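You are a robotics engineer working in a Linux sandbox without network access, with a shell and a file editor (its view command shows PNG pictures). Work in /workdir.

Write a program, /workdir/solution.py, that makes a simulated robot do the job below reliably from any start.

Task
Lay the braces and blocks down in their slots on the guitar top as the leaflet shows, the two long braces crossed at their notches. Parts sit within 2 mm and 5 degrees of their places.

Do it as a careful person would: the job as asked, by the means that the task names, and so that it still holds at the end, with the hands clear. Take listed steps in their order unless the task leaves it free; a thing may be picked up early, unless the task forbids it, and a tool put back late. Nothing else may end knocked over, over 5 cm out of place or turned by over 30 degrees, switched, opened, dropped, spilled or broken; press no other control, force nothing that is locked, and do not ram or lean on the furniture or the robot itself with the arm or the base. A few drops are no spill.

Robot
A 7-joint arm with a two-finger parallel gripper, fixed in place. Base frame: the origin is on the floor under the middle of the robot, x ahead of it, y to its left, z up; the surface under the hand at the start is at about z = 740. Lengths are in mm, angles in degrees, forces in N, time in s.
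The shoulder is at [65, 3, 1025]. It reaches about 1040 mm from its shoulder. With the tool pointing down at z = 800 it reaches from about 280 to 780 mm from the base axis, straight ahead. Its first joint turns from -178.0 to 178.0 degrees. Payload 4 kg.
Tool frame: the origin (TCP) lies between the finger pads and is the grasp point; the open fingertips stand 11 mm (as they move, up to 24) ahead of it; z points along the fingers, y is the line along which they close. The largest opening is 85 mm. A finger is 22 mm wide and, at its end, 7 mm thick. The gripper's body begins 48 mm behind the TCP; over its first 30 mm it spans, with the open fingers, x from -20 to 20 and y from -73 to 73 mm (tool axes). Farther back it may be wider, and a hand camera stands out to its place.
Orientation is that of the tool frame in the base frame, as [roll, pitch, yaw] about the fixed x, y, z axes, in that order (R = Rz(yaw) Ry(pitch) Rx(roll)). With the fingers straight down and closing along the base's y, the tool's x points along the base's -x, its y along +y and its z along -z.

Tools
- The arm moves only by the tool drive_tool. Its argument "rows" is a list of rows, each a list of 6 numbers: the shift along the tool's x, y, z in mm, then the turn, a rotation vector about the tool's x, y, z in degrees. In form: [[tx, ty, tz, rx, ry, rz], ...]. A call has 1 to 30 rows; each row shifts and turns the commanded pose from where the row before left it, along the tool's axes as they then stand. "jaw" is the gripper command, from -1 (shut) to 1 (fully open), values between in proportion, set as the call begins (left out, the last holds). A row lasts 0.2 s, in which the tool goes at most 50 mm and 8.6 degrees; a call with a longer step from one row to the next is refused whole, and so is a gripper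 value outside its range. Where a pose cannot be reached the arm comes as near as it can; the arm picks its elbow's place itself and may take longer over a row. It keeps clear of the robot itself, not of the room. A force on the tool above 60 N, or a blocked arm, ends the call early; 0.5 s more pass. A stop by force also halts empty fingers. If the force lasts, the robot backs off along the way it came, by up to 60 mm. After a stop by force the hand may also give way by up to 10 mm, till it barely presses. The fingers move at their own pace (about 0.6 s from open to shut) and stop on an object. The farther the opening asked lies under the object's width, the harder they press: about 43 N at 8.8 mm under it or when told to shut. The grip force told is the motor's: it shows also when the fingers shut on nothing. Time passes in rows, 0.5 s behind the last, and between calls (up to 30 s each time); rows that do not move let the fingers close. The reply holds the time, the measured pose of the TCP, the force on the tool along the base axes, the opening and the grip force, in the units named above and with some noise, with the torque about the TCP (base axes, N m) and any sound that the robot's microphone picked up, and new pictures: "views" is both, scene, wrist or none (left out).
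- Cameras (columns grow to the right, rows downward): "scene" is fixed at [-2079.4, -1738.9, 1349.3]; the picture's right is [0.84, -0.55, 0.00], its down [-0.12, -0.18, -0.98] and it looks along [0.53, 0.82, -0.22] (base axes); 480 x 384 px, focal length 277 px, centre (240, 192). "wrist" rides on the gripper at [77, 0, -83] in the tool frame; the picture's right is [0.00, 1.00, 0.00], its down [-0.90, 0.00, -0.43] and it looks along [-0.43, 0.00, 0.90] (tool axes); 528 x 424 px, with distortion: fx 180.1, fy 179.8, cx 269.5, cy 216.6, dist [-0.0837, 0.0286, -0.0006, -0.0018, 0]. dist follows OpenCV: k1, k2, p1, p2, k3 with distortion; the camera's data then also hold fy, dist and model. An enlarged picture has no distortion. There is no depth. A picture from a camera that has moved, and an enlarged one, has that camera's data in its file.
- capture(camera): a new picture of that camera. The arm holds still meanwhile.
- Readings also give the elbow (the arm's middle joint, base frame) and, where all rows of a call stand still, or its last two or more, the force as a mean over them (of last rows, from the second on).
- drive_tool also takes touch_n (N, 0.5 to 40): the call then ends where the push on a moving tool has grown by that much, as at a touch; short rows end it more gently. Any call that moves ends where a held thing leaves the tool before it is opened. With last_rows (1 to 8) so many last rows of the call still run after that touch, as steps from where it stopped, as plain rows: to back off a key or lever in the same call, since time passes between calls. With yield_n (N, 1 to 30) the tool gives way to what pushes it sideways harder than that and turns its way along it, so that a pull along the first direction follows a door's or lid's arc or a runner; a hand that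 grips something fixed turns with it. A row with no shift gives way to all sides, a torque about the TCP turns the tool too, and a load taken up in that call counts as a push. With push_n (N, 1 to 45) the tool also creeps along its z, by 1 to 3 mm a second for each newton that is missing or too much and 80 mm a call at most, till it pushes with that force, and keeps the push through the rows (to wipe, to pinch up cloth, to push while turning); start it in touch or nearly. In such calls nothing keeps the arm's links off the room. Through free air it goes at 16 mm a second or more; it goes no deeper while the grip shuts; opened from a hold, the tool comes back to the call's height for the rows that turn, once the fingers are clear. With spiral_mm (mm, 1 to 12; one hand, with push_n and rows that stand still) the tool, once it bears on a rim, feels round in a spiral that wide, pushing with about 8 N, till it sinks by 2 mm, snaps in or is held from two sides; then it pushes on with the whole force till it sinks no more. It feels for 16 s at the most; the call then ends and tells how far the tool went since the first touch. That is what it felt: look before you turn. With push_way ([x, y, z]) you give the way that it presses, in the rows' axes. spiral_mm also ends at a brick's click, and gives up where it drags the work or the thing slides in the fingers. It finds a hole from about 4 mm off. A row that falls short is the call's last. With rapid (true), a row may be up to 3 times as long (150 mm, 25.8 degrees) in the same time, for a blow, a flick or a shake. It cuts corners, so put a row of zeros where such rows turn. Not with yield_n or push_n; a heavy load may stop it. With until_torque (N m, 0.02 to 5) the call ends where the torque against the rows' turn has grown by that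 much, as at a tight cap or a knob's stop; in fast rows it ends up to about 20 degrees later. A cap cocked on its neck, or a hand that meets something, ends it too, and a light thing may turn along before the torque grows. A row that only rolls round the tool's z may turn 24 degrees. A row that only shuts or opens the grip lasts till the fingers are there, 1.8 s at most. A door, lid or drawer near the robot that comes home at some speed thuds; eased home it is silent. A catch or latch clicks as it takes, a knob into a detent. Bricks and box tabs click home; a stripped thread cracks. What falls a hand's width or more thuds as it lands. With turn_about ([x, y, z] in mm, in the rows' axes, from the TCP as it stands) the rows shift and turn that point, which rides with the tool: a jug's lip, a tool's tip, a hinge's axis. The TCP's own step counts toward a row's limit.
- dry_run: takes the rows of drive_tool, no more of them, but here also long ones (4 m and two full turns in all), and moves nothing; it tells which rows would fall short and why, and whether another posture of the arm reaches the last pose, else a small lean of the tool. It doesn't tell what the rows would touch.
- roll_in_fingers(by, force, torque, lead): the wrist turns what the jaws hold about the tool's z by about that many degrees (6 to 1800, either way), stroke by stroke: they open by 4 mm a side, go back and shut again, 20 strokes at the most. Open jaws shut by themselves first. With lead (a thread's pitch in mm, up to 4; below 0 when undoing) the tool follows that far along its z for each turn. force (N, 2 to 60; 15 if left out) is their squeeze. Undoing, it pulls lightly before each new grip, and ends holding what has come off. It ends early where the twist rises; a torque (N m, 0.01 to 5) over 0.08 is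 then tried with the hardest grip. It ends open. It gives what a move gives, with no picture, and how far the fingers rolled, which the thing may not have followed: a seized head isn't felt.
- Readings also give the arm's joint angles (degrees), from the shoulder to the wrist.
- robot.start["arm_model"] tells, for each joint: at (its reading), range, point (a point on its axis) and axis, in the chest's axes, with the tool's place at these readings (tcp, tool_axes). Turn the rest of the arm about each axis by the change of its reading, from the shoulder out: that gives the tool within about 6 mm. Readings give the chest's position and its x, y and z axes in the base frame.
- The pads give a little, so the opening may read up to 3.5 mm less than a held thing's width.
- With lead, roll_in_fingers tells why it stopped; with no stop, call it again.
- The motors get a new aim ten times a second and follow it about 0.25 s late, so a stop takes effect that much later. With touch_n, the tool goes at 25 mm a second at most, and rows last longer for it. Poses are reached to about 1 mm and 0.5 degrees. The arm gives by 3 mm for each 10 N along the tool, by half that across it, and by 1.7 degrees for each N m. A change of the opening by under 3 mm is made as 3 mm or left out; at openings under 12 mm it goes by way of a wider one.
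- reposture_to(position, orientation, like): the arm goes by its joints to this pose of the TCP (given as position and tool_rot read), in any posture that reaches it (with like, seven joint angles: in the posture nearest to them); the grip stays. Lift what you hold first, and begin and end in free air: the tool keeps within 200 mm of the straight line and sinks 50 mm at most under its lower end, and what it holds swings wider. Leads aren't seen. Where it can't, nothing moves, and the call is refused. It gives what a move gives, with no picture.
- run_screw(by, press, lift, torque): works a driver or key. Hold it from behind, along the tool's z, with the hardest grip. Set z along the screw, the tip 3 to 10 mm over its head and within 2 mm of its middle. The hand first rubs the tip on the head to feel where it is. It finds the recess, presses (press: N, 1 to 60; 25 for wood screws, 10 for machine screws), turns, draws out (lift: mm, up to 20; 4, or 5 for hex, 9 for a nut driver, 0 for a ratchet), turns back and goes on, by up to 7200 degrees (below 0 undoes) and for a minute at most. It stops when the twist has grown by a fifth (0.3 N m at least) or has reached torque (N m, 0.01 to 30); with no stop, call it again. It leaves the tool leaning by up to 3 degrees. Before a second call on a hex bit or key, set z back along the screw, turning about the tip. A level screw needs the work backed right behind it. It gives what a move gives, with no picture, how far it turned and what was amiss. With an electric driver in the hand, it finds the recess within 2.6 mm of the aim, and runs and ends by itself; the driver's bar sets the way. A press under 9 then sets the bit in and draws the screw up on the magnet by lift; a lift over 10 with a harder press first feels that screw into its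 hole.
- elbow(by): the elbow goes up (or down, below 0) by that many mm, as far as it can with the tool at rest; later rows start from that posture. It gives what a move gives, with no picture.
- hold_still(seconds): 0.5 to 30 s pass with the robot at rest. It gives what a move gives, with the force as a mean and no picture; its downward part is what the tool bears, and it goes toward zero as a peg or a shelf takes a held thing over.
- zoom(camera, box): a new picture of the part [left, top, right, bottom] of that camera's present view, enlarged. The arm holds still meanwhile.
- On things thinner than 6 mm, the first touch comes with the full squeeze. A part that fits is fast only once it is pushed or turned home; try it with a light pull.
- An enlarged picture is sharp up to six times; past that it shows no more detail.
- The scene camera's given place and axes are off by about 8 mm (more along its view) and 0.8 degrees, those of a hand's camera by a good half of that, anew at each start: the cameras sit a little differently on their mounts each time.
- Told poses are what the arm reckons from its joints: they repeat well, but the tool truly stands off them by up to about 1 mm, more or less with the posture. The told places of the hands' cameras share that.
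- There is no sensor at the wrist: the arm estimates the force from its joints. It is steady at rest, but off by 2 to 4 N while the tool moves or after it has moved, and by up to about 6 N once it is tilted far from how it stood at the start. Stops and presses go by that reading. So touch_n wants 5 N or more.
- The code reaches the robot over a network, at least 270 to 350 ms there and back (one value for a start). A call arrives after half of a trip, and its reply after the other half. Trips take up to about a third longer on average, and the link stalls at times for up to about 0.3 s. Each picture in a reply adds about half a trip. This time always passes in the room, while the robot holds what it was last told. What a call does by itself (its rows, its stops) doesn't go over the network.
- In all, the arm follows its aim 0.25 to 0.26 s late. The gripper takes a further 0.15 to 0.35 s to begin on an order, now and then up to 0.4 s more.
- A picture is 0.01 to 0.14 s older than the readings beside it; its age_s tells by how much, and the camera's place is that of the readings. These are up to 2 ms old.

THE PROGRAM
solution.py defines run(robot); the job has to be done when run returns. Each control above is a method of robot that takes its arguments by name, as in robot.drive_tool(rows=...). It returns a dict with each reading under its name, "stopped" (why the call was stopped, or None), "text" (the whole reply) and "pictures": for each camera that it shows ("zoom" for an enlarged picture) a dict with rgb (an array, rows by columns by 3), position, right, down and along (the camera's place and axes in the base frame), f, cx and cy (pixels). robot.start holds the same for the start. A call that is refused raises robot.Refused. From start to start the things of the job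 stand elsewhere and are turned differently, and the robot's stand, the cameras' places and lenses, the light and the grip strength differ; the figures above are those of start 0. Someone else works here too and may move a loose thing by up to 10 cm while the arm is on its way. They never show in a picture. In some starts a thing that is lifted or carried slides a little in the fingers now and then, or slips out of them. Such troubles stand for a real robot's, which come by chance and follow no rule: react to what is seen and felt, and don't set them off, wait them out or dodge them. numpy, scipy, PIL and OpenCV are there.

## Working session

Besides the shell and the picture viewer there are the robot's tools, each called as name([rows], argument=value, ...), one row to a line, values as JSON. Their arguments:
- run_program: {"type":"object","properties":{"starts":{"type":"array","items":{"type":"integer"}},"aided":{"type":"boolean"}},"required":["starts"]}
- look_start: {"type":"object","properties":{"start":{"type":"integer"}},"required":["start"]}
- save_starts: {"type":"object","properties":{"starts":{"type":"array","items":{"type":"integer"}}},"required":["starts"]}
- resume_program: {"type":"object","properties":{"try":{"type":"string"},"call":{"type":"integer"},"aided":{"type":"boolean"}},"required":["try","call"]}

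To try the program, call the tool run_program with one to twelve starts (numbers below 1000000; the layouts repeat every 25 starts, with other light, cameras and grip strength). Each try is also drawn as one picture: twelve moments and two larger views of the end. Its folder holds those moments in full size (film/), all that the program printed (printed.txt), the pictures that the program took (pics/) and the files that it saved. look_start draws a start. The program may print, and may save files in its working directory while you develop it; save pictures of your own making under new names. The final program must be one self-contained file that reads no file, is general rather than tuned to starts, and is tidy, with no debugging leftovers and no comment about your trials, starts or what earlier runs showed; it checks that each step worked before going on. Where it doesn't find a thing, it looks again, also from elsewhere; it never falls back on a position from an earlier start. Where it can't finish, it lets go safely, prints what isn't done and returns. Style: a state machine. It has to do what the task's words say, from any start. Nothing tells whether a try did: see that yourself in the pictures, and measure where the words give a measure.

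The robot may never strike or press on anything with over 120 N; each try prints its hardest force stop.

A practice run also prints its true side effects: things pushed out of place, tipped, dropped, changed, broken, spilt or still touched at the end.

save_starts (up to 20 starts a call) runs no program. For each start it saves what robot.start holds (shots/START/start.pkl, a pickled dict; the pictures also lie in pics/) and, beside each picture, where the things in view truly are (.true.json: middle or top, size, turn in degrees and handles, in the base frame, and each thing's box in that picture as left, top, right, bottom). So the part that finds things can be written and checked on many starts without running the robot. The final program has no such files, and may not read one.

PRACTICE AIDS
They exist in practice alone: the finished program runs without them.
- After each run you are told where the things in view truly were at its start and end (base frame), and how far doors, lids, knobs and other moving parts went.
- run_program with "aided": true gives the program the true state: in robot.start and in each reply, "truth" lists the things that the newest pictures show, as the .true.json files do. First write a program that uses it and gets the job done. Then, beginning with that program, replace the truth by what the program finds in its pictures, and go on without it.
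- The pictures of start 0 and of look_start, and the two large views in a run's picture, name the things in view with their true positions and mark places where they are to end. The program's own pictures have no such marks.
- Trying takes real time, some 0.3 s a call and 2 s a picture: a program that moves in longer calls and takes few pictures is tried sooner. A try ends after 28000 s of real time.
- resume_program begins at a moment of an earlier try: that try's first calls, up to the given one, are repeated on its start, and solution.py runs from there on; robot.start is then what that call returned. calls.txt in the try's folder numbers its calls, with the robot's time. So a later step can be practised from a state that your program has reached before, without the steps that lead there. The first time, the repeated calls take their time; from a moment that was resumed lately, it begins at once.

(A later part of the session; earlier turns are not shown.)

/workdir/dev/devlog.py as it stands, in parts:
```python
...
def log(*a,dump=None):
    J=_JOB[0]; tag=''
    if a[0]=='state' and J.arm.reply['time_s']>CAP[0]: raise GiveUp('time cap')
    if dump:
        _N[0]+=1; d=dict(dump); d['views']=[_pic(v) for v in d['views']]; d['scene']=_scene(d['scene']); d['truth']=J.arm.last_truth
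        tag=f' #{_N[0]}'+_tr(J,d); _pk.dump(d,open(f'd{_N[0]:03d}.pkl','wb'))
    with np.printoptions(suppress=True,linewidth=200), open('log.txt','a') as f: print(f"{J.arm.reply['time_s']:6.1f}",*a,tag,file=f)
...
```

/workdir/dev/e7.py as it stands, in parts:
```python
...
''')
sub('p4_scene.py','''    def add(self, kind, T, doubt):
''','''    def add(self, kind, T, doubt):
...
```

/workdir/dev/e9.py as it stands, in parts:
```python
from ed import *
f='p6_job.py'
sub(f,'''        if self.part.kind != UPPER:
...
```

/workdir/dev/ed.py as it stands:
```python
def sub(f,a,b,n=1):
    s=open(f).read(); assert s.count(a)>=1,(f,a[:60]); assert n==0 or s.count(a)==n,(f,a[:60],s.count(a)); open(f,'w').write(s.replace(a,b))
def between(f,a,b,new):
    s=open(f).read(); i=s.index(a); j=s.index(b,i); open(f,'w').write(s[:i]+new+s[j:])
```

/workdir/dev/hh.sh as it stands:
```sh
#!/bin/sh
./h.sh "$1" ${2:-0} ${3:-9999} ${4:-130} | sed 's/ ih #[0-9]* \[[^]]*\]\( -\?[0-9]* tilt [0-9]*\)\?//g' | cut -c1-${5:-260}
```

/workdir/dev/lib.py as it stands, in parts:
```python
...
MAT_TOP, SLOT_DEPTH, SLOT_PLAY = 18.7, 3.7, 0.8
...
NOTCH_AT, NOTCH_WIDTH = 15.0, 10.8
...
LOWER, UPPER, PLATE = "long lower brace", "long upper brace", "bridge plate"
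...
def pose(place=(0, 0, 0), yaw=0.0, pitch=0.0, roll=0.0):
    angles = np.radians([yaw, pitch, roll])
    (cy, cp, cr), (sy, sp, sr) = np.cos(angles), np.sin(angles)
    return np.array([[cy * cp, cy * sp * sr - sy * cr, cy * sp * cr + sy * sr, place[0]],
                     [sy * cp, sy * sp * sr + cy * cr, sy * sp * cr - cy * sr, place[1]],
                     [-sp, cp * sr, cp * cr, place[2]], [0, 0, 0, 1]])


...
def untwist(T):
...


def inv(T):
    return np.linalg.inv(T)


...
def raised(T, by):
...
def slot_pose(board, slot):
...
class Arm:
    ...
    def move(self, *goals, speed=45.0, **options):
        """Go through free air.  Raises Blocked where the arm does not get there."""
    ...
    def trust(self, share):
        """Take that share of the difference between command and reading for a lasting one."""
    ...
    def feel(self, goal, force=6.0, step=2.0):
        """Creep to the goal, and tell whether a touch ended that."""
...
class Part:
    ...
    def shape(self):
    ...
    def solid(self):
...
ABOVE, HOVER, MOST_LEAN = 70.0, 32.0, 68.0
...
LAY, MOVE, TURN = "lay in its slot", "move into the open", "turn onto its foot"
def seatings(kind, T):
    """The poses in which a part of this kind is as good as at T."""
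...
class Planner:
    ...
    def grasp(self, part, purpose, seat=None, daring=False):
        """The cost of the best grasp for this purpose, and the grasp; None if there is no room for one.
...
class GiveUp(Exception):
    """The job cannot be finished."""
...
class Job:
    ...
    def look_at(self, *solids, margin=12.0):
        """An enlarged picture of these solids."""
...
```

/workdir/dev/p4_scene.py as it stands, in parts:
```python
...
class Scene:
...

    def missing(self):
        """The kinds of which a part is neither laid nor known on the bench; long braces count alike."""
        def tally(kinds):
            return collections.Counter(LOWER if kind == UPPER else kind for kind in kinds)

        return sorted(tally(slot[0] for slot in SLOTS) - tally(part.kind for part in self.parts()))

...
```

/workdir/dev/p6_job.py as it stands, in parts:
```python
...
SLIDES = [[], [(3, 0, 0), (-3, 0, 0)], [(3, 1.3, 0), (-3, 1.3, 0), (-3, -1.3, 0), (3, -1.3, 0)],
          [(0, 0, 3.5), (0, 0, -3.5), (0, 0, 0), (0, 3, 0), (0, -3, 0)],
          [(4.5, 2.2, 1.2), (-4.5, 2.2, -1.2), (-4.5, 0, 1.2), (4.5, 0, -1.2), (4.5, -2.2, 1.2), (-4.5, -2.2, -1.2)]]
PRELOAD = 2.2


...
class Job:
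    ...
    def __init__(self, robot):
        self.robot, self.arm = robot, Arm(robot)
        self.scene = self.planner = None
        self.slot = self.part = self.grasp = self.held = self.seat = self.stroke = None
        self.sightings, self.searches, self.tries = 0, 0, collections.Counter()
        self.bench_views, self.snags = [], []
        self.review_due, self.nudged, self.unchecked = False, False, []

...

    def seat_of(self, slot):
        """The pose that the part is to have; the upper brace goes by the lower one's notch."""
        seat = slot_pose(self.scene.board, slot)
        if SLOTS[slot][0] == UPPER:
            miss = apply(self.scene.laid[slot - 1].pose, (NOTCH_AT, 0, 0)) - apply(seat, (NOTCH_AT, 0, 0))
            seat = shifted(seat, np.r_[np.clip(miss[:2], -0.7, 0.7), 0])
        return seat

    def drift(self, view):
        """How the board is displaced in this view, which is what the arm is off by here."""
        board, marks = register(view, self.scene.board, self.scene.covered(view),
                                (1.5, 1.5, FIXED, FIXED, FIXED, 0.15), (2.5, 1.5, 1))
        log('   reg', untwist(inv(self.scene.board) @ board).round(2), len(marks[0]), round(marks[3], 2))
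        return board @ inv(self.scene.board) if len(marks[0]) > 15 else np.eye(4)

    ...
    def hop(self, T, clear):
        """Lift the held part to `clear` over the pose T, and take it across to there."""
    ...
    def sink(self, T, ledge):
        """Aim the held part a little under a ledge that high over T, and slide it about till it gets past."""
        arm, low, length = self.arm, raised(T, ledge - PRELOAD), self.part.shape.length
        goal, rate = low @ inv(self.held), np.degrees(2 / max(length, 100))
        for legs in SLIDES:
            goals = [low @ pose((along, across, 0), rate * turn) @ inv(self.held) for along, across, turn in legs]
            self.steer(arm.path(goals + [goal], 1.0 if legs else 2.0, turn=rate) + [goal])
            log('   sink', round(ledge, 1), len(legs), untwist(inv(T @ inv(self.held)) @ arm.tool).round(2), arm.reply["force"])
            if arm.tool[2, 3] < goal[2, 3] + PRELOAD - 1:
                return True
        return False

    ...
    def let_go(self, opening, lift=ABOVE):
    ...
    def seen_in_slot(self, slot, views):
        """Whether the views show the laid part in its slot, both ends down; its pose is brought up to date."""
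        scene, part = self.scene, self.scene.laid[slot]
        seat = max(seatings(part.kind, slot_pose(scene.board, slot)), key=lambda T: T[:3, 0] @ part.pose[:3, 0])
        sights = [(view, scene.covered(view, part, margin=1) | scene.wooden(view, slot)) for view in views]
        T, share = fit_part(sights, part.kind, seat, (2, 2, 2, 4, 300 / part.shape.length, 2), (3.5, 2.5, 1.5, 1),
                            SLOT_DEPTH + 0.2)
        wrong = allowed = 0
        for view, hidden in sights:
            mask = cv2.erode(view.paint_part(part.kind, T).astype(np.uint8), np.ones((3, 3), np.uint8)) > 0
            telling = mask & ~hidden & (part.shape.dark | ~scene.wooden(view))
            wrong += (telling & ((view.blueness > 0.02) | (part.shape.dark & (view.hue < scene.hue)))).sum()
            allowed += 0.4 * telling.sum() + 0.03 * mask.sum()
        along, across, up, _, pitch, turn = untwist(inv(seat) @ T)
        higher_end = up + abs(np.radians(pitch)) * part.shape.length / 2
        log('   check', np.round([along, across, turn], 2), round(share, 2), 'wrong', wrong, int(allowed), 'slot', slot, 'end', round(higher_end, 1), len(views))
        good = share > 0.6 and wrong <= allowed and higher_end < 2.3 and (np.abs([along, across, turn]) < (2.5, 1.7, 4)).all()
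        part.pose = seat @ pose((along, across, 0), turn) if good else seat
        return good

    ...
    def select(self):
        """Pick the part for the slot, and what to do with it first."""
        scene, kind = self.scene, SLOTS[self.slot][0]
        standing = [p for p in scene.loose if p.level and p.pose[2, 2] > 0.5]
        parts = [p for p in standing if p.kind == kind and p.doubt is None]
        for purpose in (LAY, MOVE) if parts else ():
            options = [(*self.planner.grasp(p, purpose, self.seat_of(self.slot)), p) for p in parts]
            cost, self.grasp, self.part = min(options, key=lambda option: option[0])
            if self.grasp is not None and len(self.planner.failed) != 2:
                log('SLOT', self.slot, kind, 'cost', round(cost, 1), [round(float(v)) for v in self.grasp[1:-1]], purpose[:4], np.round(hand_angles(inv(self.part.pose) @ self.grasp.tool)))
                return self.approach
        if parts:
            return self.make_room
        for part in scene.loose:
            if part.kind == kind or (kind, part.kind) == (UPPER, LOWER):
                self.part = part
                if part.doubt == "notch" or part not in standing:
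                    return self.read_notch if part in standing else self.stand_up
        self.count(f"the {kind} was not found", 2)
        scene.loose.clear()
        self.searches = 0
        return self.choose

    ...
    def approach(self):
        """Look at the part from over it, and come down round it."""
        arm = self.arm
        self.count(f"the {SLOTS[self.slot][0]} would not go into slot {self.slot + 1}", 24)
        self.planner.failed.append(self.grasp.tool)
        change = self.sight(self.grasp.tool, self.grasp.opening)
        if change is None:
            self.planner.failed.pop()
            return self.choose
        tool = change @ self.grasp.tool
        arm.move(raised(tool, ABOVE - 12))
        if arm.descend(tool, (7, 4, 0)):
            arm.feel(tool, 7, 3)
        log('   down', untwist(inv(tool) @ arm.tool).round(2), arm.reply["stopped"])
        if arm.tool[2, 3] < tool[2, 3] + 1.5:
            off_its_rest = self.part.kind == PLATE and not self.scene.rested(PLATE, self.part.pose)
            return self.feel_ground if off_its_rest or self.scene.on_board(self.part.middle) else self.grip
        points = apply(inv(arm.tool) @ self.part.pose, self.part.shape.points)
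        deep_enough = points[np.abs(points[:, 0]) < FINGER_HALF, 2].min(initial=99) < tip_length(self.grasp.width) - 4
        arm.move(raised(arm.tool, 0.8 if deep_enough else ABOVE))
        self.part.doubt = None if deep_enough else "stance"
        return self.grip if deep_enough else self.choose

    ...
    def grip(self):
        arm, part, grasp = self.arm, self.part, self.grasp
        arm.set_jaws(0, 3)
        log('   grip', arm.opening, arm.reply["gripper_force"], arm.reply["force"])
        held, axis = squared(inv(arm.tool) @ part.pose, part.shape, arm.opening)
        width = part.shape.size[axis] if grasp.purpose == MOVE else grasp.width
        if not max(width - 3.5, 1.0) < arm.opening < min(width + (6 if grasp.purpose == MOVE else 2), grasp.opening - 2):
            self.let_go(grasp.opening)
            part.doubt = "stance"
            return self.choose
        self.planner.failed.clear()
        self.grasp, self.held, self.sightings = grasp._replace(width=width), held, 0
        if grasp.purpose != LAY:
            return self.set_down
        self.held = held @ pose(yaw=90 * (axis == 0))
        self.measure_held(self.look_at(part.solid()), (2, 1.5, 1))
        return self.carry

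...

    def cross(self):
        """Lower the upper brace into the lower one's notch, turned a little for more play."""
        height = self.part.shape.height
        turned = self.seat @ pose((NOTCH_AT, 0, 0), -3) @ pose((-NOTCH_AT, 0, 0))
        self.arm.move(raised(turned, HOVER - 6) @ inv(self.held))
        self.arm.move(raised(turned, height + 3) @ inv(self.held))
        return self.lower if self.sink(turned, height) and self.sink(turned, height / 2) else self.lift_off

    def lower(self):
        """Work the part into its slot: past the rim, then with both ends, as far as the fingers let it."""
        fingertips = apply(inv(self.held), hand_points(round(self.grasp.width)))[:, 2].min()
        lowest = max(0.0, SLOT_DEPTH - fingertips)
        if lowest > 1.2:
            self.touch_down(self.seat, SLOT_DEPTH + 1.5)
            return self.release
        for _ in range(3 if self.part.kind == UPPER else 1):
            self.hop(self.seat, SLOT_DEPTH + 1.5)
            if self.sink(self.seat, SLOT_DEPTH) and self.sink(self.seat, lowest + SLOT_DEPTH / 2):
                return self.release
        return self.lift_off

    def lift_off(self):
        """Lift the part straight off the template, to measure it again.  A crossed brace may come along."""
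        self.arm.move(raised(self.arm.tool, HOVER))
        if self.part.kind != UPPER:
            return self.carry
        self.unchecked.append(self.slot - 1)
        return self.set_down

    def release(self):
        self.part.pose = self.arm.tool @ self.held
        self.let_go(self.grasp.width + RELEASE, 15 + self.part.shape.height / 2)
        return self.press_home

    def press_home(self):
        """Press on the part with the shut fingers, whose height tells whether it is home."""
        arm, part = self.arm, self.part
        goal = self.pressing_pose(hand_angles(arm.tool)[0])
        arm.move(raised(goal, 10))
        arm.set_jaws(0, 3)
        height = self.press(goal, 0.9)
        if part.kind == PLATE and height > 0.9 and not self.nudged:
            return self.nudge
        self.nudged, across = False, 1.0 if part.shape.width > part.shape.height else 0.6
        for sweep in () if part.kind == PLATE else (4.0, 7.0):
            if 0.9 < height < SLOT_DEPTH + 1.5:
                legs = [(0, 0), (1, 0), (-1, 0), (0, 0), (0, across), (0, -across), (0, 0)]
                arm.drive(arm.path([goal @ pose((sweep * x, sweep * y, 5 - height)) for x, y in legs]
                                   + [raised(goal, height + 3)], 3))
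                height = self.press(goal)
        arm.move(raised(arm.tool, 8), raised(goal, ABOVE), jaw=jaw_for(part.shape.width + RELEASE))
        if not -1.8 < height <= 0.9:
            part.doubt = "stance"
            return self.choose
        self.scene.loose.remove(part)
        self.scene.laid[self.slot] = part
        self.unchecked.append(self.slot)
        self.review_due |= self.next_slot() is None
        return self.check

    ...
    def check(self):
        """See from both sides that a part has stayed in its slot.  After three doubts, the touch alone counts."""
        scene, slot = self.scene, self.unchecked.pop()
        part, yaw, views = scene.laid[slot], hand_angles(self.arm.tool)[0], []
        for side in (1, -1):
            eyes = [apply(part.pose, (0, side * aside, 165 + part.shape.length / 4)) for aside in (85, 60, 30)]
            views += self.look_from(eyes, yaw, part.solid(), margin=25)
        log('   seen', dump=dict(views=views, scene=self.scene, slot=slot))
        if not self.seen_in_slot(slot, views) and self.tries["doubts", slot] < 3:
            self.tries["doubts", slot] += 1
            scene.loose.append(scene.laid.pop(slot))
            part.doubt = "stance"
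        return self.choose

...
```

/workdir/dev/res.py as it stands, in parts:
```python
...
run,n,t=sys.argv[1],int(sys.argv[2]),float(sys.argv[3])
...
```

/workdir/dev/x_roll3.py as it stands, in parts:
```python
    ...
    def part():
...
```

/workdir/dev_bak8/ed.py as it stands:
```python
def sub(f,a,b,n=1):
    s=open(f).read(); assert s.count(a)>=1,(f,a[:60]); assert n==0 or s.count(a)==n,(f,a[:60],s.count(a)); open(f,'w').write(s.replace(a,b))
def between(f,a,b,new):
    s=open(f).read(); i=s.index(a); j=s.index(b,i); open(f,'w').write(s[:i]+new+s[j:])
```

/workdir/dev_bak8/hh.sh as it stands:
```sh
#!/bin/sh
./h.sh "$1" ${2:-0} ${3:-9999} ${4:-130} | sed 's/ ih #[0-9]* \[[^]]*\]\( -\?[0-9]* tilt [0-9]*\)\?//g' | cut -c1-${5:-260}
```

View /workdir/pics/a.png

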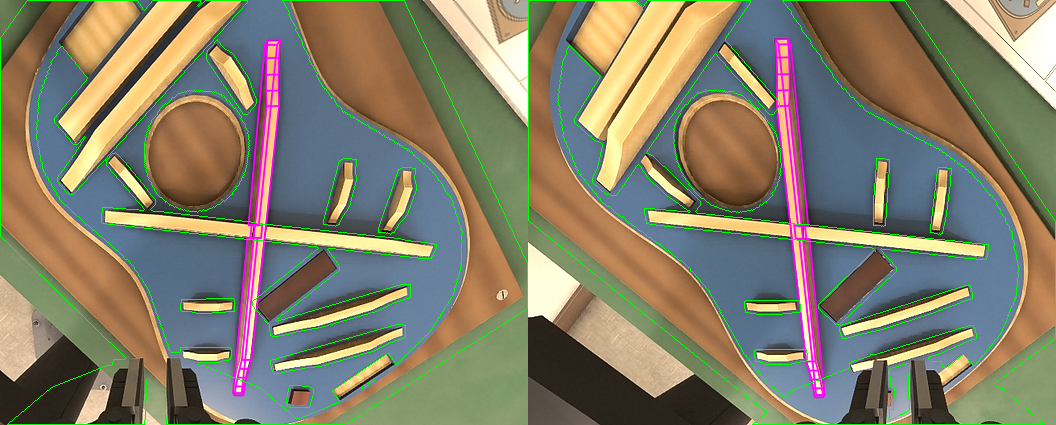

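```bash
cd /workdir/dev; cat > e10.py <<'EOF'
from ed import *
f='p6_job.py'
between(f,'''    def seat_of(self, slot):''','''    def drift(self''','''    def seat_of(self, slot):
        return slot_pose(self.scene.board, slot)

''')
sub(f,'''PRELOAD = 2.2
''','''# Where to try the upper brace on the lower one's notch: along and across.
NOTCH_TRIES = [(0, 0), (1, 0), (-1, 0), (0, 1), (0, -1), (1.4, 1), (-1.4, -1), (1.4, -1), (-1.4, 1), (2.2, 0), (-2.2, 0)]
PRELOAD = 2.2
''')
between(f,'''    def cross(self):''','''    def lower(self):''','''    def cross(self):
        """Lower the upper brace into the notch, turned a little for more play.

        It is lifted between tries, since sliding it along would roll the lower brace over."""
        arm, height = self.arm, self.part.shape.height
        turn, clear = pose((NOTCH_AT, 0, 0), -3) @ pose((-NOTCH_AT, 0, 0)), height + 3
        arm.move(raised(self.seat @ turn, HOVER - 6) @ inv(self.held))
        for along, across in NOTCH_TRIES:
            T = self.seat @ pose((along, across, 0)) @ turn
            self.hop(T, clear)
            goal = raised(T, SLOT_DEPTH + 1) @ inv(self.held)
            for over in (6, 0):
                arm.trust(0.7)
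                touched = arm.feel(raised(goal, over), 7, 2)
                if touched:
                    break
            log('   peck', along, across, untwist(inv(T @ inv(self.held)) @ arm.tool).round(2), arm.reply["force"], touched)
            if arm.tool[2, 3] < goal[2, 3] + 1:
                self.seat = self.seat @ pose((0.6 * along, 0.6 * across, 0))
                return self.lower
            clear = arm.tool[2, 3] - goal[2, 3] + SLOT_DEPTH + 5.5
        return self.lift_off

''')
sub(f,'''        for legs in SLIDES:
            goals =''','''        for legs in SLIDES:
            if self.part.kind == UPPER:
                legs = [(np.clip(across, -1.3, 1.3), along, turn) for along, across, turn in legs]
            goals =''')
sub(f,'''            if self.sink(self.seat, SLOT_DEPTH) and self.sink(self.seat, lowest + SLOT_DEPTH / 2):''',
'''            if self.sink(self.seat, SLOT_DEPTH) and (self.sink(self.seat, lowest + SLOT_DEPTH / 2) or lowest > 0.6):''')
sub(f,'''            self.hop(self.seat, SLOT_DEPTH + 1.5)
            if self.sink''','''            self.hop(self.seat, SLOT_DEPTH + 1.5)
            self.arm.trust(0.7)
            if self.sink''')
sub(f,'''        good = share > 0.6 and wrong <= allowed and higher_end < 2.3 and (np.abs([along, across, turn]) < (2.5, 1.7, 4)).all()
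''','''        good = (share > 0.6 and wrong <= allowed and higher_end < 2.1 + part.shape.length / 150
                and (np.abs([along, across, turn]) < (2.5, 1.7, 4)).all())
''')
sub(f,'''        self.scene.laid[self.slot] = part
''','''        self.scene.laid[self.slot], self.tries["found in", self.slot] = part, 0
''')
sub(f,'''        tool = change @ self.grasp.tool
        arm.move(raised(tool, ABOVE - 12))
''','''        deeper = self.grasp.purpose == LAY and self.part.kind != PLATE and self.tries["empty grips", self.slot] > 1
        tool = raised(change @ self.grasp.tool, -1.0 * deeper)
        arm.move(raised(tool, ABOVE - 12))
''')
sub(f,'''            self.let_go(grasp.opening)
            part.doubt = "stance"
''','''            self.tries["empty grips", self.slot] += 1
            self.let_go(grasp.opening)
            part.doubt = "stance"
''')
sub(f,'''        seat = max(seatings(part.kind, slot_pose(scene.board, slot)),''','''        seat = max(seatings(part.kind, self.seat_of(slot)),''')
EOF
python3 e10.py; cat h.sh; awk '/SLOT 13/{print; exit}' ../runs/056_start46/log.txt; grep -n "#59\|#58\|#60" ../runs/056_start46/log.txt | cut -c1-80
```

```text
#!/bin/sh
# h.sh run from to [width]: like g.sh but with touch heights folded into one line
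python3 - "$@" <<'P'
import sys,re
run,a,b=sys.argv[1],float(sys.argv[2]),float(sys.argv[3]); w=int(sys.argv[4]) if len(sys.argv)>4 else 130
out=[]; cur=''
for l in open(f'../runs/{run}/log.txt'):
    try: t=float(l.split()[0])
    except Exception: continue
    if not a<=t<=b: continue
    s=re.sub(r'\s+',' ',re.sub(r'np.float64|array|[()\']','',l[6:])).strip().replace('-0.,','0,').replace('.,',',').replace('.]',']').replace('[ ','[')
    s=re.sub('; the commanded.*','',s); k=s.split()[0]
    if k in('at','reg','seen','opening','traces','down','arc'): continue
    if k=='sink': cur+=' s%s:%s'%(s.split()[2],('%.1f'%-float(s[s.find('[')+1:].split()[2]))); continue
    if k=='touch': cur+=' %.1f'%-float(s[s.find('[')+1:].split()[2]); continue
    if k=='state':
        n=s.split()[1]
        if n in('choose','select','approach','grip','carry','release','check','examine','recover','clear_template'): continue
        cur+=' |'+{'rest_on_rim':'rim','press_home':'home'}.get(n,n); continue
    if k=='look': cur+=' look'+s[s.rfind(']')+1:]; continue
    if k=='grip': cur+=' grip '+s.split()[1]; continue
    if k=='inhand': cur+=' ih'+re.sub(r' -?0 tilt 0','',s[s.find('#')-1:]).replace('truth ',''); continue
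    if k=='check':
        s=s if ' end ' in s else s+' end 0 1'; m=re.match(r'check \[(.*?)\] (\S+) wrong (\d+) (\d+) slot (\d+)',s); v=[abs(float(x)) for x in m[1].split()]
        cur+=' ok'+s.split()[-2] if float(m[2])>.6 and int(m[3])<=int(m[4]) and v[0]<2.5 and v[1]<1.7 and float(s.split()[-2])<2.3 else ' '+s; continue
    if k=='round': cur+=' round '+s[s.find('#'):]; continue
    if k=='strays': cur+=' '+s[:36]; continue
    if k=='pushed': continue
    if cur: out.append(cur)
    cur=f'{t:.0f} '+s[:w]
out.append(cur); print('\n'.join(out))
P
 778.5 SLOT 13 long upper brace cost 2.6 [21, 9, 0, 0] lay  [-180.    0.   -0.] 
424: 778.5    notch [0.01 0.02 0.48 0.01]  #58
430: 781.5    look [-0.41 -0.62  0.06] 1.0  #59
434: 791.1    inhand [-0.3   0.06  0.05] 0.98 9.2  #60 truth [ 0.7  0.  -0.6] -0
```

```bash
cd /workdir/dev; sed -i "s/    if k=='touch':/    if k=='peck': cur+=' p%.1f'%-float(s[s.find('[')+1:].split()[2]); continue\n    if k=='nudge': continue\n    if k=='touch':/; s/float(s.split()\[-2\])<2.3/float(s.split()[-2])<2.4/" h.sh
cat > hook_cross.py <<'EOF'
def _p2(J):
    c0,l0=J.cross,J.lower
    def cross():
        seat=J.seat
        for e in ((1.4,0),(-1.4,0),(0,1.4),(0,-1.4),(-1,1),(2,0.5),(0,0)):
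            J.seat=seat@pose((*e,0)); log('TRIAL',e)
            r=c0()
            if r==J.lower:
                r=l0(); log('RESULT',r.__name__)
            if e!=(0,0):
                J.arm.move(raised(J.arm.tool,10),speed=5); J.arm.move(raised(J.arm.tool,22))
                v=J.look_at(J.scene.laid[12].solid())
                log('  truth',[(t['name'][5:10],t['centre'][2],t.get('tilt')) for t in J.arm.last_truth if 'long' in t['name']])
        return r
    J.cross=cross
    g=J.check
    def check():
        g(); raise GiveUp('test done')
    J.check=check
PREP.append(_p2); CAP[0]=1500
EOF
python3 res.py 056_start46 59 778.5 < hook_cross.py
```

```text
422 778.5 s drive_tool
```

resume_program(try="056_start46", call=422, aided=true)

```text
start 46: the program ran to its end; ended at 1507 s after 303 calls; force stops 0; side effects: none; picture: runs/058_start46/film.png
truly, at the start (base frame, mm): long lower brace middle [530.0, 337.0, 748.0], turned -2.0 degrees; long upper brace middle [496.0, -168.0, 748.0], turned -1.0 degrees; thick brace middle [548.0, 373.0, 749.0], turned 3.0 degrees; tone bar middle [370.0, -273.0, 747.0], turned -112.0 degrees; tone bar middle [674.0, -386.0, 747.0], turned 136.0 degrees; short brace middle [454.0, -215.0, 745.0], turned 22.0 degrees; short brace middle [342.0, 368.0, 745.0], turned -27.0 degrees; short brace middle [442.0, -263.0, 745.0], turned -34.0 degrees; short brace middle [567.0, 456.0, 745.0], turned 4.0 degrees; short brace middle [644.0, -209.0, 745.0], turned 3.0 degrees; short brace middle [733.0, 394.0, 745.0], turned -16.0 degrees; flat strip middle [621.0, 575.0, 744.0], turned 13.0 degrees; neck block middle [710.0, -285.0, 760.0], turned 18.0 degrees; tail block middle [602.0, -307.0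, 760.0], turned -172.0 degrees; bridge plate middle [367.0, 423.0, 752.0], turned 26.0 degrees; square cleat middle [475.0, -306.0, 743.0], turned -51.0 degrees
truly, at the end (base frame, mm): long lower brace middle [512.0, 71.0, 762.0], turned -48.0 degrees; long upper brace middle [494.0, 74.0, 766.0], turned -132.0 degrees; thick brace middle [503.0, 220.0, 764.0], turned 0.0 degrees; tone bar middle [498.0, -61.0, 762.0], turned -24.0 degrees; tone bar middle [521.0, -27.0, 762.0], turned 156.0 degrees; short brace middle [574.0, 61.0, 760.0], turned 42.0 degrees; short brace middle [399.0, 23.0, 760.0], turned -42.0 degrees; short brace middle [451.0, 185.0, 760.0], turned 90.0 degrees; short brace middle [431.0, 61.0, 760.0], turned -42.0 degrees; short brace middle [555.0, 185.0, 760.0], turned 91.0 degrees; short brace middle [606.0, 23.0, 760.0], turned 42.0 degrees; flat strip middle [503.0, 244.0, 759.0], turned 0.0 degrees; neck block middle [710.0, -285.0, 760.0], turned 18.0 degrees; tail block middle [602.0, -307.0, 760.0], turned -172.0 degrees; bridge plate middle [503.0, 20.0, 757.0], turned 0.0 degrees; square cleat middle [441.0, -81.0, 758.0], turned -45.0 degrees
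Not finished: time cap. Not laid: long upper brace, tail block, neck block
```

```bash
cd /workdir/dev; grep "TRIAL\|peck\|sink\|RESULT\|truth\|touch\|check\|TROUBLE" ../runs/058_start46/log.txt | cut -c1-130
```

```text
 790.9    inhand [ 0.03 -0.11 -0.  ] 0.97 9.2  #2 truth [ 0.9  0.7 -0.6] -0 tilt 0
 797.3    inhand [-0.09  0.06  0.04] 0.97 8.8  #3 truth [ 0.  -0.4 -0.7] 0 tilt 0
 797.3 TRIAL (1.4, 0) 
 804.2    peck 0 0 [ 0.02  0.64 -4.45 -0.1   0.    0.06] [1.5, 0.2, -0.4] False 
 807.6    sink 3.7 0 [ 0.32 -0.09 -1.75 -0.1  -0.3   0.16] [0.8, 0.0, 0.1] 
 808.9    sink 1.9 0 [-0.04  0.1  -0.75  0.   -0.2   0.16] [0.8, -1.1, 3.3] 
 808.9 RESULT release 
 811.9   truth [('lower', 763.0, 0), ('upper', 796.0, 1)] 
 811.9 TRIAL (-1.4, 0) 
 819.0    peck 0 0 [-1.09  0.11 -5.97  0.1  -0.5   0.06] [1.7, 0.7, 2.4] False 
 823.2    peck 1 0 [ 0.12  0.56 -5.58 -0.    0.   -0.34] [-0.1, 0.2, 0.3] False 
 826.5    sink 3.7 0 [-0.78  0.43 -1.97  0.1   0.   -0.04] [0.6, -1.5, -1.7] 
 827.8    sink 1.9 0 [-0.76  0.29 -0.47  0.1   0.3  -0.14] [0.3, -0.7, 0.0] 
 827.8 RESULT release 
 830.7   truth [('lower', 763.0, 0), ('upper', 796.0, 0)] 
 830.7 TRIAL (0, 1.4) 
 837.9    peck 0 0 [-0.28 -0.31 -4.25  0.1   0.    0.16] [1.7, -0.3, -1.1] False 
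 841.2    sink 3.7 0 [-0.13  0.06 -2.95 -0.1   0.1  -0.04] [0.8, -1.3, 2.8] 
 846.5    sink 3.7 2 [ 0.01 -1.13 -1.25  0.1   0.1  -0.04] [1.7, -3.1, -2.8] 
 847.9    sink 1.9 0 [-0.05 -1.21  0.65  0.1   0.   -0.04] [1.7, -2.4, -1.6] 
 847.9 RESULT release 
 850.8   truth [('lower', 763.0, 0), ('upper', 794.0, 0)] 
 850.8 TRIAL (0, -1.4) 
 857.6    peck 0 0 [-0.16  0.51 -3.9  -0.1   0.2   0.16] [1.0, -1.1, -1.4] False 
 860.9    sink 3.7 0 [ 0.03  0.4  -2.6  -0.1   0.2   0.06] [0.7, 1.1, 2.8] 
 862.2    sink 1.9 0 [ 0.33  0.56  0.7  -0.1   0.3  -0.04] [0.2, 1.7, 0.8] 
 862.2 RESULT release 
 864.9   truth [('lower', 763.0, 0), ('upper', 795.0, 0)] 
 864.9 TRIAL (-1, 1) 
 871.9    peck 0 0 [ -1.03   0.63 -10.18  -0.    -0.4   -0.14] [0.8, -0.8, -0.6] True 
 876.9    peck 1 0 [-0.44 -0.13 -5.58 -0.2   0.4  -0.04] [1.4, 0.7, 0.1] False 
 880.3    sink 3.7 0 [ 0.51 -0.98 -1.89  0.2  -0.1   0.06] [2.9, -1.0, 0.2] 
 881.6    sink 1.9 0 [-0.13 -0.94 -0.48 -0.3   0.2  -0.04] [1.6, 0.0, 2.5] 
 881.6 RESULT release 
 884.8   truth [('lower', 763.0, 0), ('upper', 798.0, 1)] 
 884.8 TRIAL (2, 0.5) 
 891.9    peck 0 0 [-0.36 -0.5  -5.39  0.2  -0.   -0.24] [-1.2, -1.7, 2.7] False 
 895.1    sink 3.7 0 [-0.28 -0.21 -4.39  0.   -0.2   0.06] [-0.3, -1.3, 2.4] 
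 900.4    sink 3.7 2 [ 0.21 -1.46 -3.69  0.   -0.1   0.06] [1.3, -1.1, 1.4] 
 908.9    sink 3.7 4 [ 0.45 -0.45 -3.69 -0.1   0.    0.06] [-1.2, -2.4, 3.6] 
 918.0    sink 3.7 5 [ 0.2  -1.17 -3.49  0.1  -0.1   0.26] [-0.1, -1.2, 2.4] 
 931.5    sink 3.7 6 [ 0.92 -1.42 -3.29 -0.1  -0.1  -0.04] [1.6, -1.3, 3.8] 
 934.7    sink 3.7 0 [ 0.01 -0.19 -3.29 -0.   -0.1  -0.14] [1.2, -2.0, 2.5] 
 940.0    sink 3.7 2 [ 0.31 -0.46 -3.19 -0.1   0.2   0.06] [0.8, 0.3, 1.7] 
 948.6    sink 3.7 4 [ 0.03 -0.47 -1.99  0.    0.5   0.06] [-1.3, -1.6, -0.2] 
 949.9    sink 1.9 0 [-0.33 -0.28 -0.69 -0.1   0.6   0.06] [-1.0, 0.4, 0.7] 
 949.9 RESULT release 
 952.8   truth [('lower', 762.0, 65), ('upper', 799.0, 2)] 
 952.8 TRIAL (0, 0) 
 959.7    peck 0 0 [ 0.45  0.3  -4.77 -0.    0.2  -0.34] [2.1, 0.4, -0.2] False 
 962.9    sink 3.7 0 [ 0.43 -0.64 -1.37  0.1   0.1   0.06] [2.6, 0.7, -1.4] 
 964.2    sink 1.9 0 [ 0.22 -0.72 -1.27  0.1   0.1   0.06] [1.8, 0.6, 2.4] 
 969.5    sink 1.9 2 [-0.27 -0.82 -0.77  0.1   0.1  -0.04] [4.2, 1.7, 0.2] 
 969.5 RESULT release 
 978.4    touch [ 0.03 -0.25 -2.81  0.1   0.    0.  ] [1.8, -0.5, -0.2] 
 980.8    touch [-0.02 -0.61 -2.81  0.   -0.1   0.  ] [1.3, -1.0, 2.4] 
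 989.3    touch [ 0.53  1.05 -2.91  0.    0.3   0.  ] [0.8, -0.7, -1.0] 
1000.9    touch [ 0.05 -0.53 -2.71  0.1  -0.2   0.  ] [1.7, -1.2, 0.2] 
1033.8    touch [ 0.37  0.52 -2.6   0.2   0.1  -0.  ] [-0.9, -1.8, -1.6] 
1036.2    touch [ 0.24  0.37 -2.6   0.2   0.3  -0.  ] [-0.8, -1.0, -2.2] 
1044.6    touch [ 0.01 -0.63 -2.8   0.   -0.4   0.1 ] [0.6, -1.0, -0.5] 
1056.3    touch [ 0.17  0.44 -2.7  -0.2  -0.1  -0.  ] [0.6, -0.9, -1.3] 
1099.8    touch [ 0.42 -0.41 -0.08  0.1  -0.2  -0.04] [1.2, -1.5, -1.0] 
1135.1    check [ 0.06 -0.24 -0.15] 1.0 wrong 11 477 slot 0 end -0.5 5 
1135.1    check [-0.17 -0.05  0.39] 0.99 wrong 48 719 slot 1 end -0.7 5 
1135.1    check [-0.32 -0.41  0.11] 0.95 wrong 251 3122 slot 2 end -0.7 5 
1135.1    check [ 0.52 -0.63  0.27] 0.99 wrong 1 139 slot 3 end -0.4 5 
1135.1    check [0.41 0.66 0.54] 1.0 wrong 0 59 slot 4 end 1.6 5 
1135.1    check [-0.65 -0.31  0.21] 1.0 wrong 30 149 slot 5 end 0.2 5 
1135.1    check [-0.45  0.15  0.26] 1.0 wrong 49 172 slot 6 end -0.1 5 
1135.1    check [ 0.51  0.92 -0.13] 1.0 wrong 19 104 slot 7 end -0.0 5 
1135.1    check [ 0.57 -0.55 -0.01] 1.0 wrong 108 213 slot 8 end -0.6 5 
1135.1    check [-0.36 -0.58 -0.  ] 0.94 wrong 4 1024 slot 9 end 0.3 5 
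1135.1    check [ 0.27  0.11 -0.11] 1.0 wrong 0 305 slot 10 end 0.5 5 
1135.1    check [0.78 0.89 0.17] 0.99 wrong 0 411 slot 11 end -0.6 5 
1135.1    check [ 0.41 -1.19  0.22] 0.6 wrong 278 1761 slot 12 end 3.5 5 
1154.0    inhand [ 0.13  0.18 -0.23] 1.0 9.2  #11 truth [ 0.1  0.6 -0.2] 0 tilt 0
1158.3    inhand [-0.02 -0.13  0.11] 0.98 8.8  #12 truth [ 1.   0.3 -0.1] 0 tilt 0
1158.3 TRIAL (1.4, 0) 
1165.4    peck 0 0 [-0.41  0.   -4.4  -0.2   0.3   0.06] [-0.1, -1.4, -1.5] False 
1168.6    sink 3.7 0 [-0.05  0.65 -3.2  -0.    0.1  -0.14] [-2.1, -1.5, 1.2] 
1173.7    sink 3.7 2 [ 0.14  1.15 -3.1  -0.1   0.   -0.14] [-1.6, -2.3, 2.5] 
1182.5    sink 3.7 4 [-0.06 -0.56 -3.1  -0.    0.   -0.24] [-1.2, -0.5, 3.0] 
1191.5    sink 3.7 5 [ 0.2  -0.12 -3.    0.1  -0.1  -0.04] [1.8, 1.1, 0.4] 
1206.5    sink 3.7 6 [-0.56  0.83 -2.8   0.1  -0.   -0.24] [-0.2, -0.5, 2.4] 
1209.7    sink 3.7 0 [-0.01 -0.06 -2.7   0.1   0.3   0.06] [-0.6, -0.6, 2.4] 
1214.8    sink 3.7 2 [-0.18  0.36 -2.6   0.1   0.1   0.16] [0.7, 0.1, 1.6] 
1216.0    sink 1.9 0 [-0.16  0.07 -2.6   0.1   0.1   0.16] [-0.2, 0.4, 6.0] 
1221.1    sink 1.9 2 [-0.08  1.21 -2.3   0.1   0.2   0.16] [0.7, 1.0, 5.3] 
1229.9    sink 1.9 4 [-0.35 -0.29 -2.3   0.2   0.3   0.06] [-0.4, 1.0, 6.2] 
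1238.9    sink 1.9 5 [-0.09  0.01 -2.   -0.    0.3   0.16] [0.2, 0.8, 5.6] 
1253.9    sink 1.9 6 [ 0.21  1.23 -1.8  -0.    0.1  -0.04] [1.4, 0.0, 4.9] 
1257.1    sink 3.7 0 [ 0.27 -0.05 -2.1   0.1   0.1  -0.04] [-0.6, 1.0, -0.7] 
1258.3    sink 1.9 0 [ 0.26  0.1  -2.    0.1   0.    0.16] [-2.1, 0.1, 2.8] 
1263.4    sink 1.9 2 [-0.    1.14 -1.6  -0.1   0.    0.06] [0.7, -1.4, 3.0] 
1272.2    sink 1.9 4 [-0.56 -0.37 -1.8  -0.    0.1  -0.04] [1.2, 0.1, 4.1] 
1281.2    sink 1.9 5 [ 0.09  0.65 -1.4  -0.1  -0.    0.16] [3.1, -0.8, 2.9] 
1296.2    sink 1.9 6 [-0.57  1.11 -0.9   0.1  -0.4   0.16] [1.0, -1.1, 2.3] 
1296.2 RESULT lift_off 
1299.3   truth [('lower', 762.0, 65), ('upper', 798.0, 0)] 
1299.3 TRIAL (-1.4, 0) 
1306.2    peck 0 0 [-0.15  0.48 -4.18 -0.2  -0.1  -0.04] [-0.3, -1.0, -0.9] False 
1309.3    sink 3.7 0 [ 0.33  0.86 -3.98  0.1  -0.1   0.16] [-0.7, -0.4, 4.6] 
1314.4    sink 3.7 2 [ 1.58  1.49 -3.59  0.1   0.    0.16] [1.0, -0.3, 4.1] 
1323.1    sink 3.7 4 [ 0.83 -0.53 -3.59  0.2  -0.1   0.16] [0.6, 0.2, 4.5] 
1332.1    sink 3.7 5 [ 0.93  0.33 -3.39 -0.1  -0.3  -0.14] [1.6, -0.5, 3.7] 
1347.2    sink 3.7 6 [-0.28  0.47 -1.18  0.2  -0.1  -0.04] [1.8, -1.0, -0.4] 
1348.5    sink 1.9 0 [ 0.35  0.72 -0.88  0.2  -0.   -0.04] [2.4, -1.4, 1.7] 
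1353.6    sink 1.9 2 [ 0.76  1.02 -0.69  0.2  -0.1  -0.04] [3.5, -1.8, 0.9] 
1353.6 RESULT release 
1356.6   truth [('lower', 762.0, 65), ('upper', 800.0, 2)] 
1356.6 TRIAL (0, 1.4) 
1363.4    peck 0 0 [-0.38 -0.38 -4.35  0.2   0.    0.16] [0.4, -1.3, -0.7] False 
1366.5    sink 3.7 0 [ 0.35  0.21 -3.15  0.2   0.5  -0.14] [-0.6, -1.0, 1.9] 
1371.6    sink 3.7 2 [ 0.4   0.71 -1.75  0.1   0.2   0.06] [0.3, -1.9, -0.1] 
1372.8    sink 1.9 0 [ 0.67  0.86 -1.45  0.1   0.2  -0.04] [0.1, -1.9, 2.8] 
1377.9    sink 1.9 2 [ 0.51  1.28 -0.85 -0.    0.   -0.14] [3.3, -1.1, 3.1] 
1386.6    sink 1.9 4 [ 0.35  0.35 -1.05  0.2   0.1  -0.14] [2.1, 1.2, 3.5] 
1395.7    sink 1.9 5 [ 0.55  0.57 -0.85 -0.2  -0.1   0.16] [3.0, -1.7, 1.1] 
1410.8    sink 1.9 6 [ 0.36  1.41 -0.75  0.   -0.2   0.16] [1.1, -1.7, 2.3] 
1410.8 RESULT release 
1413.8   truth [('lower', 762.0, 65), ('upper', 800.0, 0)] 
1413.8 TRIAL (0, -1.4) 
1420.7    peck 0 0 [ 0.24 -0.16 -4.77  0.    0.    0.06] [0.2, 1.3, -1.7] False 
1423.9    sink 3.7 0 [ 0.25 -0.63 -2.17  0.1  -0.   -0.14] [-0.5, 3.0, -1.0] 
1425.1    sink 1.9 0 [ 0.31 -0.56 -1.77  0.1  -0.1  -0.04] [-1.0, 3.1, 1.6] 
1430.2    sink 1.9 2 [ 0.28  0.01 -1.57 -0.2   0.1   0.36] [-1.5, 2.7, 2.7] 
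1439.0    sink 1.9 4 [ 0.01 -0.15 -0.77  0.    0.    0.06] [-2.2, 1.5, 2.1] 
1439.0 RESULT release 
1442.2   truth [('lower', 762.0, 64), ('upper', 799.0, 0)] 
1442.2 TRIAL (-1, 1) 
1449.1    peck 0 0 [ 0.38  0.49 -5.71  0.4   0.1   0.16] [-0.7, -1.0, -0.9] False 
1453.3    peck 1 0 [ 0.45  0.33 -4.81  0.   -0.2   0.16] [0.4, 0.0, -2.2] False 
1456.6    sink 3.7 0 [ 0.94  0.44 -1.91 -0.   -0.2  -0.14] [0.0, -0.5, 0.0] 
1457.9    sink 1.9 0 [ 0.94  0.29 -1.91 -0.1  -0.2  -0.14] [0.8, -0.1, 2.4] 
1463.0    sink 1.9 2 [ 0.31  1.68 -0.71 -0.   -0.2  -0.14] [1.8, -0.5, 1.7] 
1463.0 RESULT release 
1466.0   truth [('lower', 762.0, 65), ('upper', 799.0, 0)] 
1466.0 TRIAL (2, 0.5) 
1472.9    peck 0 0 [-0.16  0.19 -4.99  0.1  -0.1  -0.04] [0.9, -1.3, -1.3] False 
1476.0    sink 3.7 0 [-0.21  0.25 -2.59  0.1  -0.1   0.06] [0.0, -1.9, -0.5] 
1477.3    sink 1.9 0 [-0.35  0.39 -0.69  0.1  -0.1   0.06] [-0.1, -3.5, 1.8] 
1477.3 RESULT release 
1480.3   truth [('lower', 762.0, 65), ('upper', 799.0, 0)] 
1480.3 TRIAL (0, 0) 
1487.4    peck 0 0 [-0.27  0.06 -5.06 -0.6   0.1   0.06] [-1.8, -1.5, -0.8] False 
1490.8    sink 3.7 0 [ 0.3   0.64 -2.36  0.1   0.    0.06] [-1.5, -3.4, -2.0] 
1492.1    sink 1.9 0 [ 0.71  0.95 -1.16  0.   -0.1   0.06] [-0.8, -3.1, 0.7] 
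1497.2    sink 1.9 2 [ 0.57  0.94 -0.36  0.1   0.    0.06] [-0.9, -1.1, -1.4] 
1497.2 RESULT release 
```

```bash
cd /workdir/dev; cat ../runs/05[346]*/log.txt | grep "   check" | sed 's/.*\] //' | awk '{k=($NF==2)?"two":"five"; b=int($1*20)/20; if($1<0.9) n[k" "b]++; t[k]++} END{for(i in n) print i, n[i]; print t["two"], t["five"]}' | sort; cat ../runs/05[346]*/log.txt | grep "   check" | awk '{s=$0; sub(/.*\] /,"",s); split(s,a," "); if(a[1]<0.8) print}' | cut -c1-100
cat > e10.py <<'EOF'
from ed import *
f='p6_job.py'
between(f,'''    def lift_off(self):''','''    def release(self):''','''    def lift_off(self):
        """Lift the part straight off the template, to measure it again or to take it anew."""
        self.arm.move(raised(self.arm.tool, HOVER))
        return self.set_down if self.part.kind == UPPER else self.carry

''')
sub(f,'''        arm.move(raised(self.seat @ turn, HOVER - 6) @ inv(self.held))
''','''        self.crossed = True
        arm.move(raised(self.seat @ turn, HOVER - 6) @ inv(self.held))
''')
sub(f,'''        self.review_due, self.nudged, self.unchecked = False, False, []''','''        self.review_due, self.nudged, self.crossed, self.unchecked = False, False, False, []''')
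sub(f,'''        standing = [p for p in scene.loose if p.level and p.pose[2, 2] > 0.5]
''','''        if kind == UPPER and self.crossed:
            self.crossed = False
            scene.unlay(self.slot - 1)
            return self.choose
        standing = [p for p in scene.loose if p.level and p.pose[2, 2] > 0.5]
''')
sub(f,'''        """Pick the part for the slot, and what to do with it first."""''','''        """Pick the part for the slot, and what to do with it first.  A failed crossing puts the lower brace in doubt."""''')
sub(f,'''            scene.loose.append(scene.laid.pop(slot))
            part.doubt = "stance"
''','''            scene.unlay(slot)
''')
sub('p4_scene.py','''    def missing(self):''','''    def unlay(self, slot):
        """Count a laid part as loose again, and as one to be looked at."""
        self.loose.append(self.laid.pop(slot))
        self.loose[-1].doubt = "stance"

    def missing(self):''')
EOF
python3 e10.py; grep -n "#7\|#8\|#9\|#10" ../runs/058_start46/log.txt | cut -c1-70 | head; awk '$1>1135 && $1<1145' ../runs/058_start46/log.txt | grep -v check | cut -c1-100
```

```text
523 699
five 0.5 1
five 0.55 1
five 0.8 3
five 0.85 2
two 0.55 3
two 0.7 9
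two 0.75 4
two 0.8 10
two 0.85 42
 201.0    check [-0.41  0.11 -0.14] 0.71 wrong 1896 14663 slot 2 end -0.3 2 
 221.7    check [-0.37 -0.   -0.17] 0.75 wrong 996 10917 slot 2 end 0.0 2 
 245.7    check [-0.34  0.25 -0.02] 0.77 wrong 1432 10814 slot 2 end -0.3 2 
 345.3    check [-0.34 -0.1  -0.24] 0.71 wrong 2145 14492 slot 2 end -0.2 2 
 203.1    check [ 0.26  0.39 -0.14] 0.79 wrong 1562 14311 slot 2 end 0.6 2 
 213.5    check [-0.4   0.08 -0.01] 0.71 wrong 1304 10833 slot 2 end -0.3 2 
 206.2    check [ 0.4  -0.41  0.06] 0.72 wrong 1315 10864 slot 2 end -0.1 2 
 192.0    check [-0.29  0.17 -0.02] 0.71 wrong 1827 14663 slot 2 end -0.3 2 
 260.9    check [ 0.16  0.09 -0.14] 0.71 wrong 1676 14677 slot 2 end -0.3 2 
 205.6    check [-0.26  0.25 -0.04] 0.71 wrong 1477 10679 slot 2 end -0.7 2 
 198.5    check [ 0.36 -0.18 -0.12] 0.71 wrong 2130 14724 slot 2 end -0.2 2 
 921.7    check [ 2.4  -3.22  0.01] 0.55 wrong 57 2617 slot 12 end 4.7 2 
 960.0    check [-0.05  2.63 -0.01] 0.51 wrong 979 2262 slot 12 end 3.1 5 
 968.1    check [ 0.33  3.41 -0.03] 0.58 wrong 186 3100 slot 12 end 3.8 2 
 974.0    check [-0.14 -1.28  0.26] 0.57 wrong 251 1779 slot 12 end 3.6 5 
 982.5    check [ 0.29 -2.65 -0.02] 0.56 wrong 40 2413 slot 12 end 4.5 2 
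 261.7    check [ 0.42 -0.16  0.03] 0.71 wrong 1450 14732 slot 2 end -0.3 2 
 306.6    check [-0.52  0.34  0.21] 0.79 wrong 812 1418 slot 3 end -1.0 2 
124:1109.7 examined [('long lower brace', array([0., 0., 1.]), array([
137:1135.1    seen  #8
155:1141.7    notch [0.1  0.1  0.18 0.47]  #9
161:1144.6    look [ 1.19 -0.48 -0.03] 1.0  #10
1135.1    at [24, 7, 9, 123, 10, 28, -23] 
1135.1    reg [ 0.24 -0.11 -0.    0.    0.   -0.02] 247 0.99 
1135.1    seen  #8
1135.1 state choose 
1135.1 state select 
1135.1 state read_notch 
1141.7    at [58, 45, 6, 85, 12, 42, -62] 
1141.7    notch [0.1  0.1  0.18 0.47]  #9
1141.7 state choose 
1141.7 state select 
1141.7 SLOT 13 long upper brace cost 0.2 [21, 9, 0, 0] lay  [-0.  0.  0.] 
1141.7 state approach 
1144.6    at [36, 47, -4, 75, 3, 58, -40] 
1144.6    look [ 1.19 -0.48 -0.03] 1.0  #10
```

```bash
cd /workdir/dev; sed -i 's/good = (share > 0.6 and/good = (share > 0.65 and/' p6_job.py; python3 res.py 058_start46 8 1135.1 <<'EOF'
def _p2(J):
    J.crossed=True
PREP.append(_p2); CAP[0]=2000
EOF
```

```text
585 1135.1 s drive_tool
```

resume_program(try="058_start46", call=585, aided=true)

```text
start 46: the program ran to its end; ended at 1533 s after 201 calls; force stops 0; side effects: none; picture: runs/059_start46/film.png
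truly, at the start (base frame, mm): long lower brace middle [530.0, 337.0, 748.0], turned -2.0 degrees; long upper brace middle [496.0, -168.0, 748.0], turned -1.0 degrees; thick brace middle [548.0, 373.0, 749.0], turned 3.0 degrees; tone bar middle [370.0, -273.0, 747.0], turned -112.0 degrees; tone bar middle [674.0, -386.0, 747.0], turned 136.0 degrees; short brace middle [454.0, -215.0, 745.0], turned 22.0 degrees; short brace middle [342.0, 368.0, 745.0], turned -27.0 degrees; short brace middle [442.0, -263.0, 745.0], turned -34.0 degrees; short brace middle [567.0, 456.0, 745.0], turned 4.0 degrees; short brace middle [644.0, -209.0, 745.0], turned 3.0 degrees; short brace middle [733.0, 394.0, 745.0], turned -16.0 degrees; flat strip middle [621.0, 575.0, 744.0], turned 13.0 degrees; neck block middle [710.0, -285.0, 760.0], turned 18.0 degrees; tail block middle [602.0, -307.0, 760.0], turned -172.0 degrees; bridge plate middle [367.0, 423.0, 752.0], turned 26.0 degrees; square cleat middle [475.0, -306.0, 743.0], turned -51.0 degrees
truly, at the end (base frame, mm): long lower brace middle [514.0, 74.0, 763.0], turned -48.0 degrees; long upper brace middle [493.0, 74.0, 763.0], turned -132.0 degrees; thick brace middle [503.0, 220.0, 764.0], turned 0.0 degrees; tone bar middle [498.0, -61.0, 762.0], turned -24.0 degrees; tone bar middle [521.0, -27.0, 762.0], turned 156.0 degrees; short brace middle [574.0, 61.0, 760.0], turned 42.0 degrees; short brace middle [399.0, 23.0, 760.0], turned -42.0 degrees; short brace middle [451.0, 185.0, 760.0], turned 90.0 degrees; short brace middle [431.0, 61.0, 760.0], turned -42.0 degrees; short brace middle [555.0, 185.0, 760.0], turned 91.0 degrees; short brace middle [606.0, 23.0, 760.0], turned 42.0 degrees; flat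 strip middle [503.0, 244.0, 759.0], turned 0.0 degrees; neck block middle [504.0, 272.0, 775.0], turned 0.0 degrees; tail block middle [503.0, -107.0, 775.0], turned 180.0 degrees; bridge plate middle [503.0, 20.0, 757.0], turned 0.0 degrees; square cleat middle [441.0, -81.0, 758.0], turned -45.0 degrees
All braces and blocks lie in their slots.
```

```bash
cd /workdir/dev; ./hh.sh 059_start46 | cut -c1-230
```

```text
 round #1 strays [long , 10688, 0.98, long , 1
1147 clear long lower brace [13. -7. 21. -30. -69. 116] [30. 18. 0. 0] look 1.0 #2 |feel_ground grip 17.7 |set_down 2.0
1186 examined [long lower brace, [0, -1, -0], [-3, -2, -0]] #3 |review ok-0.5 ok-0.6 ok-0.6 ok-0.4 ok1.7 ok0.1 ok-0.2 ok-0.2 ok-0.4 ok-0.2 ok0.2 ok-0.2 |read_notch
1218 notch [0.03 0.02 0.1 0.56] #5 |stand_up |push look 1.0 #6 -0.1 round #7 strays [long , 18264, 1.0, long , 18
1256 clear long lower brace [81. -211. 12. -0. 3. 180] [21. 9. 0. 0] look 1.0 #8 |feel_ground grip 9.2 |set_down 0.0
1294 examined [long lower brace, [0, 0, 1], [-2, 0, -0]] #9 |review ok-0.4 ok-0.9 ok-0.6 ok-0.4 ok1.7 ok0.4 ok-0.4 ok0.7 ok-0.4 ok0.2 ok0.0 ok-0.4 |read_notch
1326 notch [0.69 0.05 0.07 0.06] #11
1326 SLOT 12 long lower brace cost 1.3 [21, 9, 0, 0] lay [-180. 0. -0] look 1.0 #12 grip 8.8 |rim -0.8 |lower s0:0.9 s0:0.5 |home -0.1 ok0.4
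1368 SLOT 13 long upper brace cost 0.2 [21, 9, 0, 0] lay [-0. 0. 0] look 1.0 #16 grip 9.2 |cross p5.1 |lower s0:1.5 s0:0.0 |home 0.1 ok0.8
1414 SLOT 14 tail block cost 0.1 [27, 15, 0, 0] lay [0. -0. 0] look 0.99 #20 grip 14.8 |rim 0.1 |lower s0:2.1 s0:-0.1 |home 0.1 ok-1.6
1456 SLOT 15 neck block cost 0.2 [40, 28, 0, 0] lay [-0. -0. -0] look 1.0 #24 grip 28.1 |rim -0.1 |lower s0:1.7 s0:0.2 |home 0.1 ok-1.7 |review ok-0.4 ok-0.8 ok-0.7 ok-0.1 ok2.1 ok0.1 ok-0.4 ok0.2 ok-0.4 ok0.1 ok-0.1 ok-0.3 ok-0.1
```

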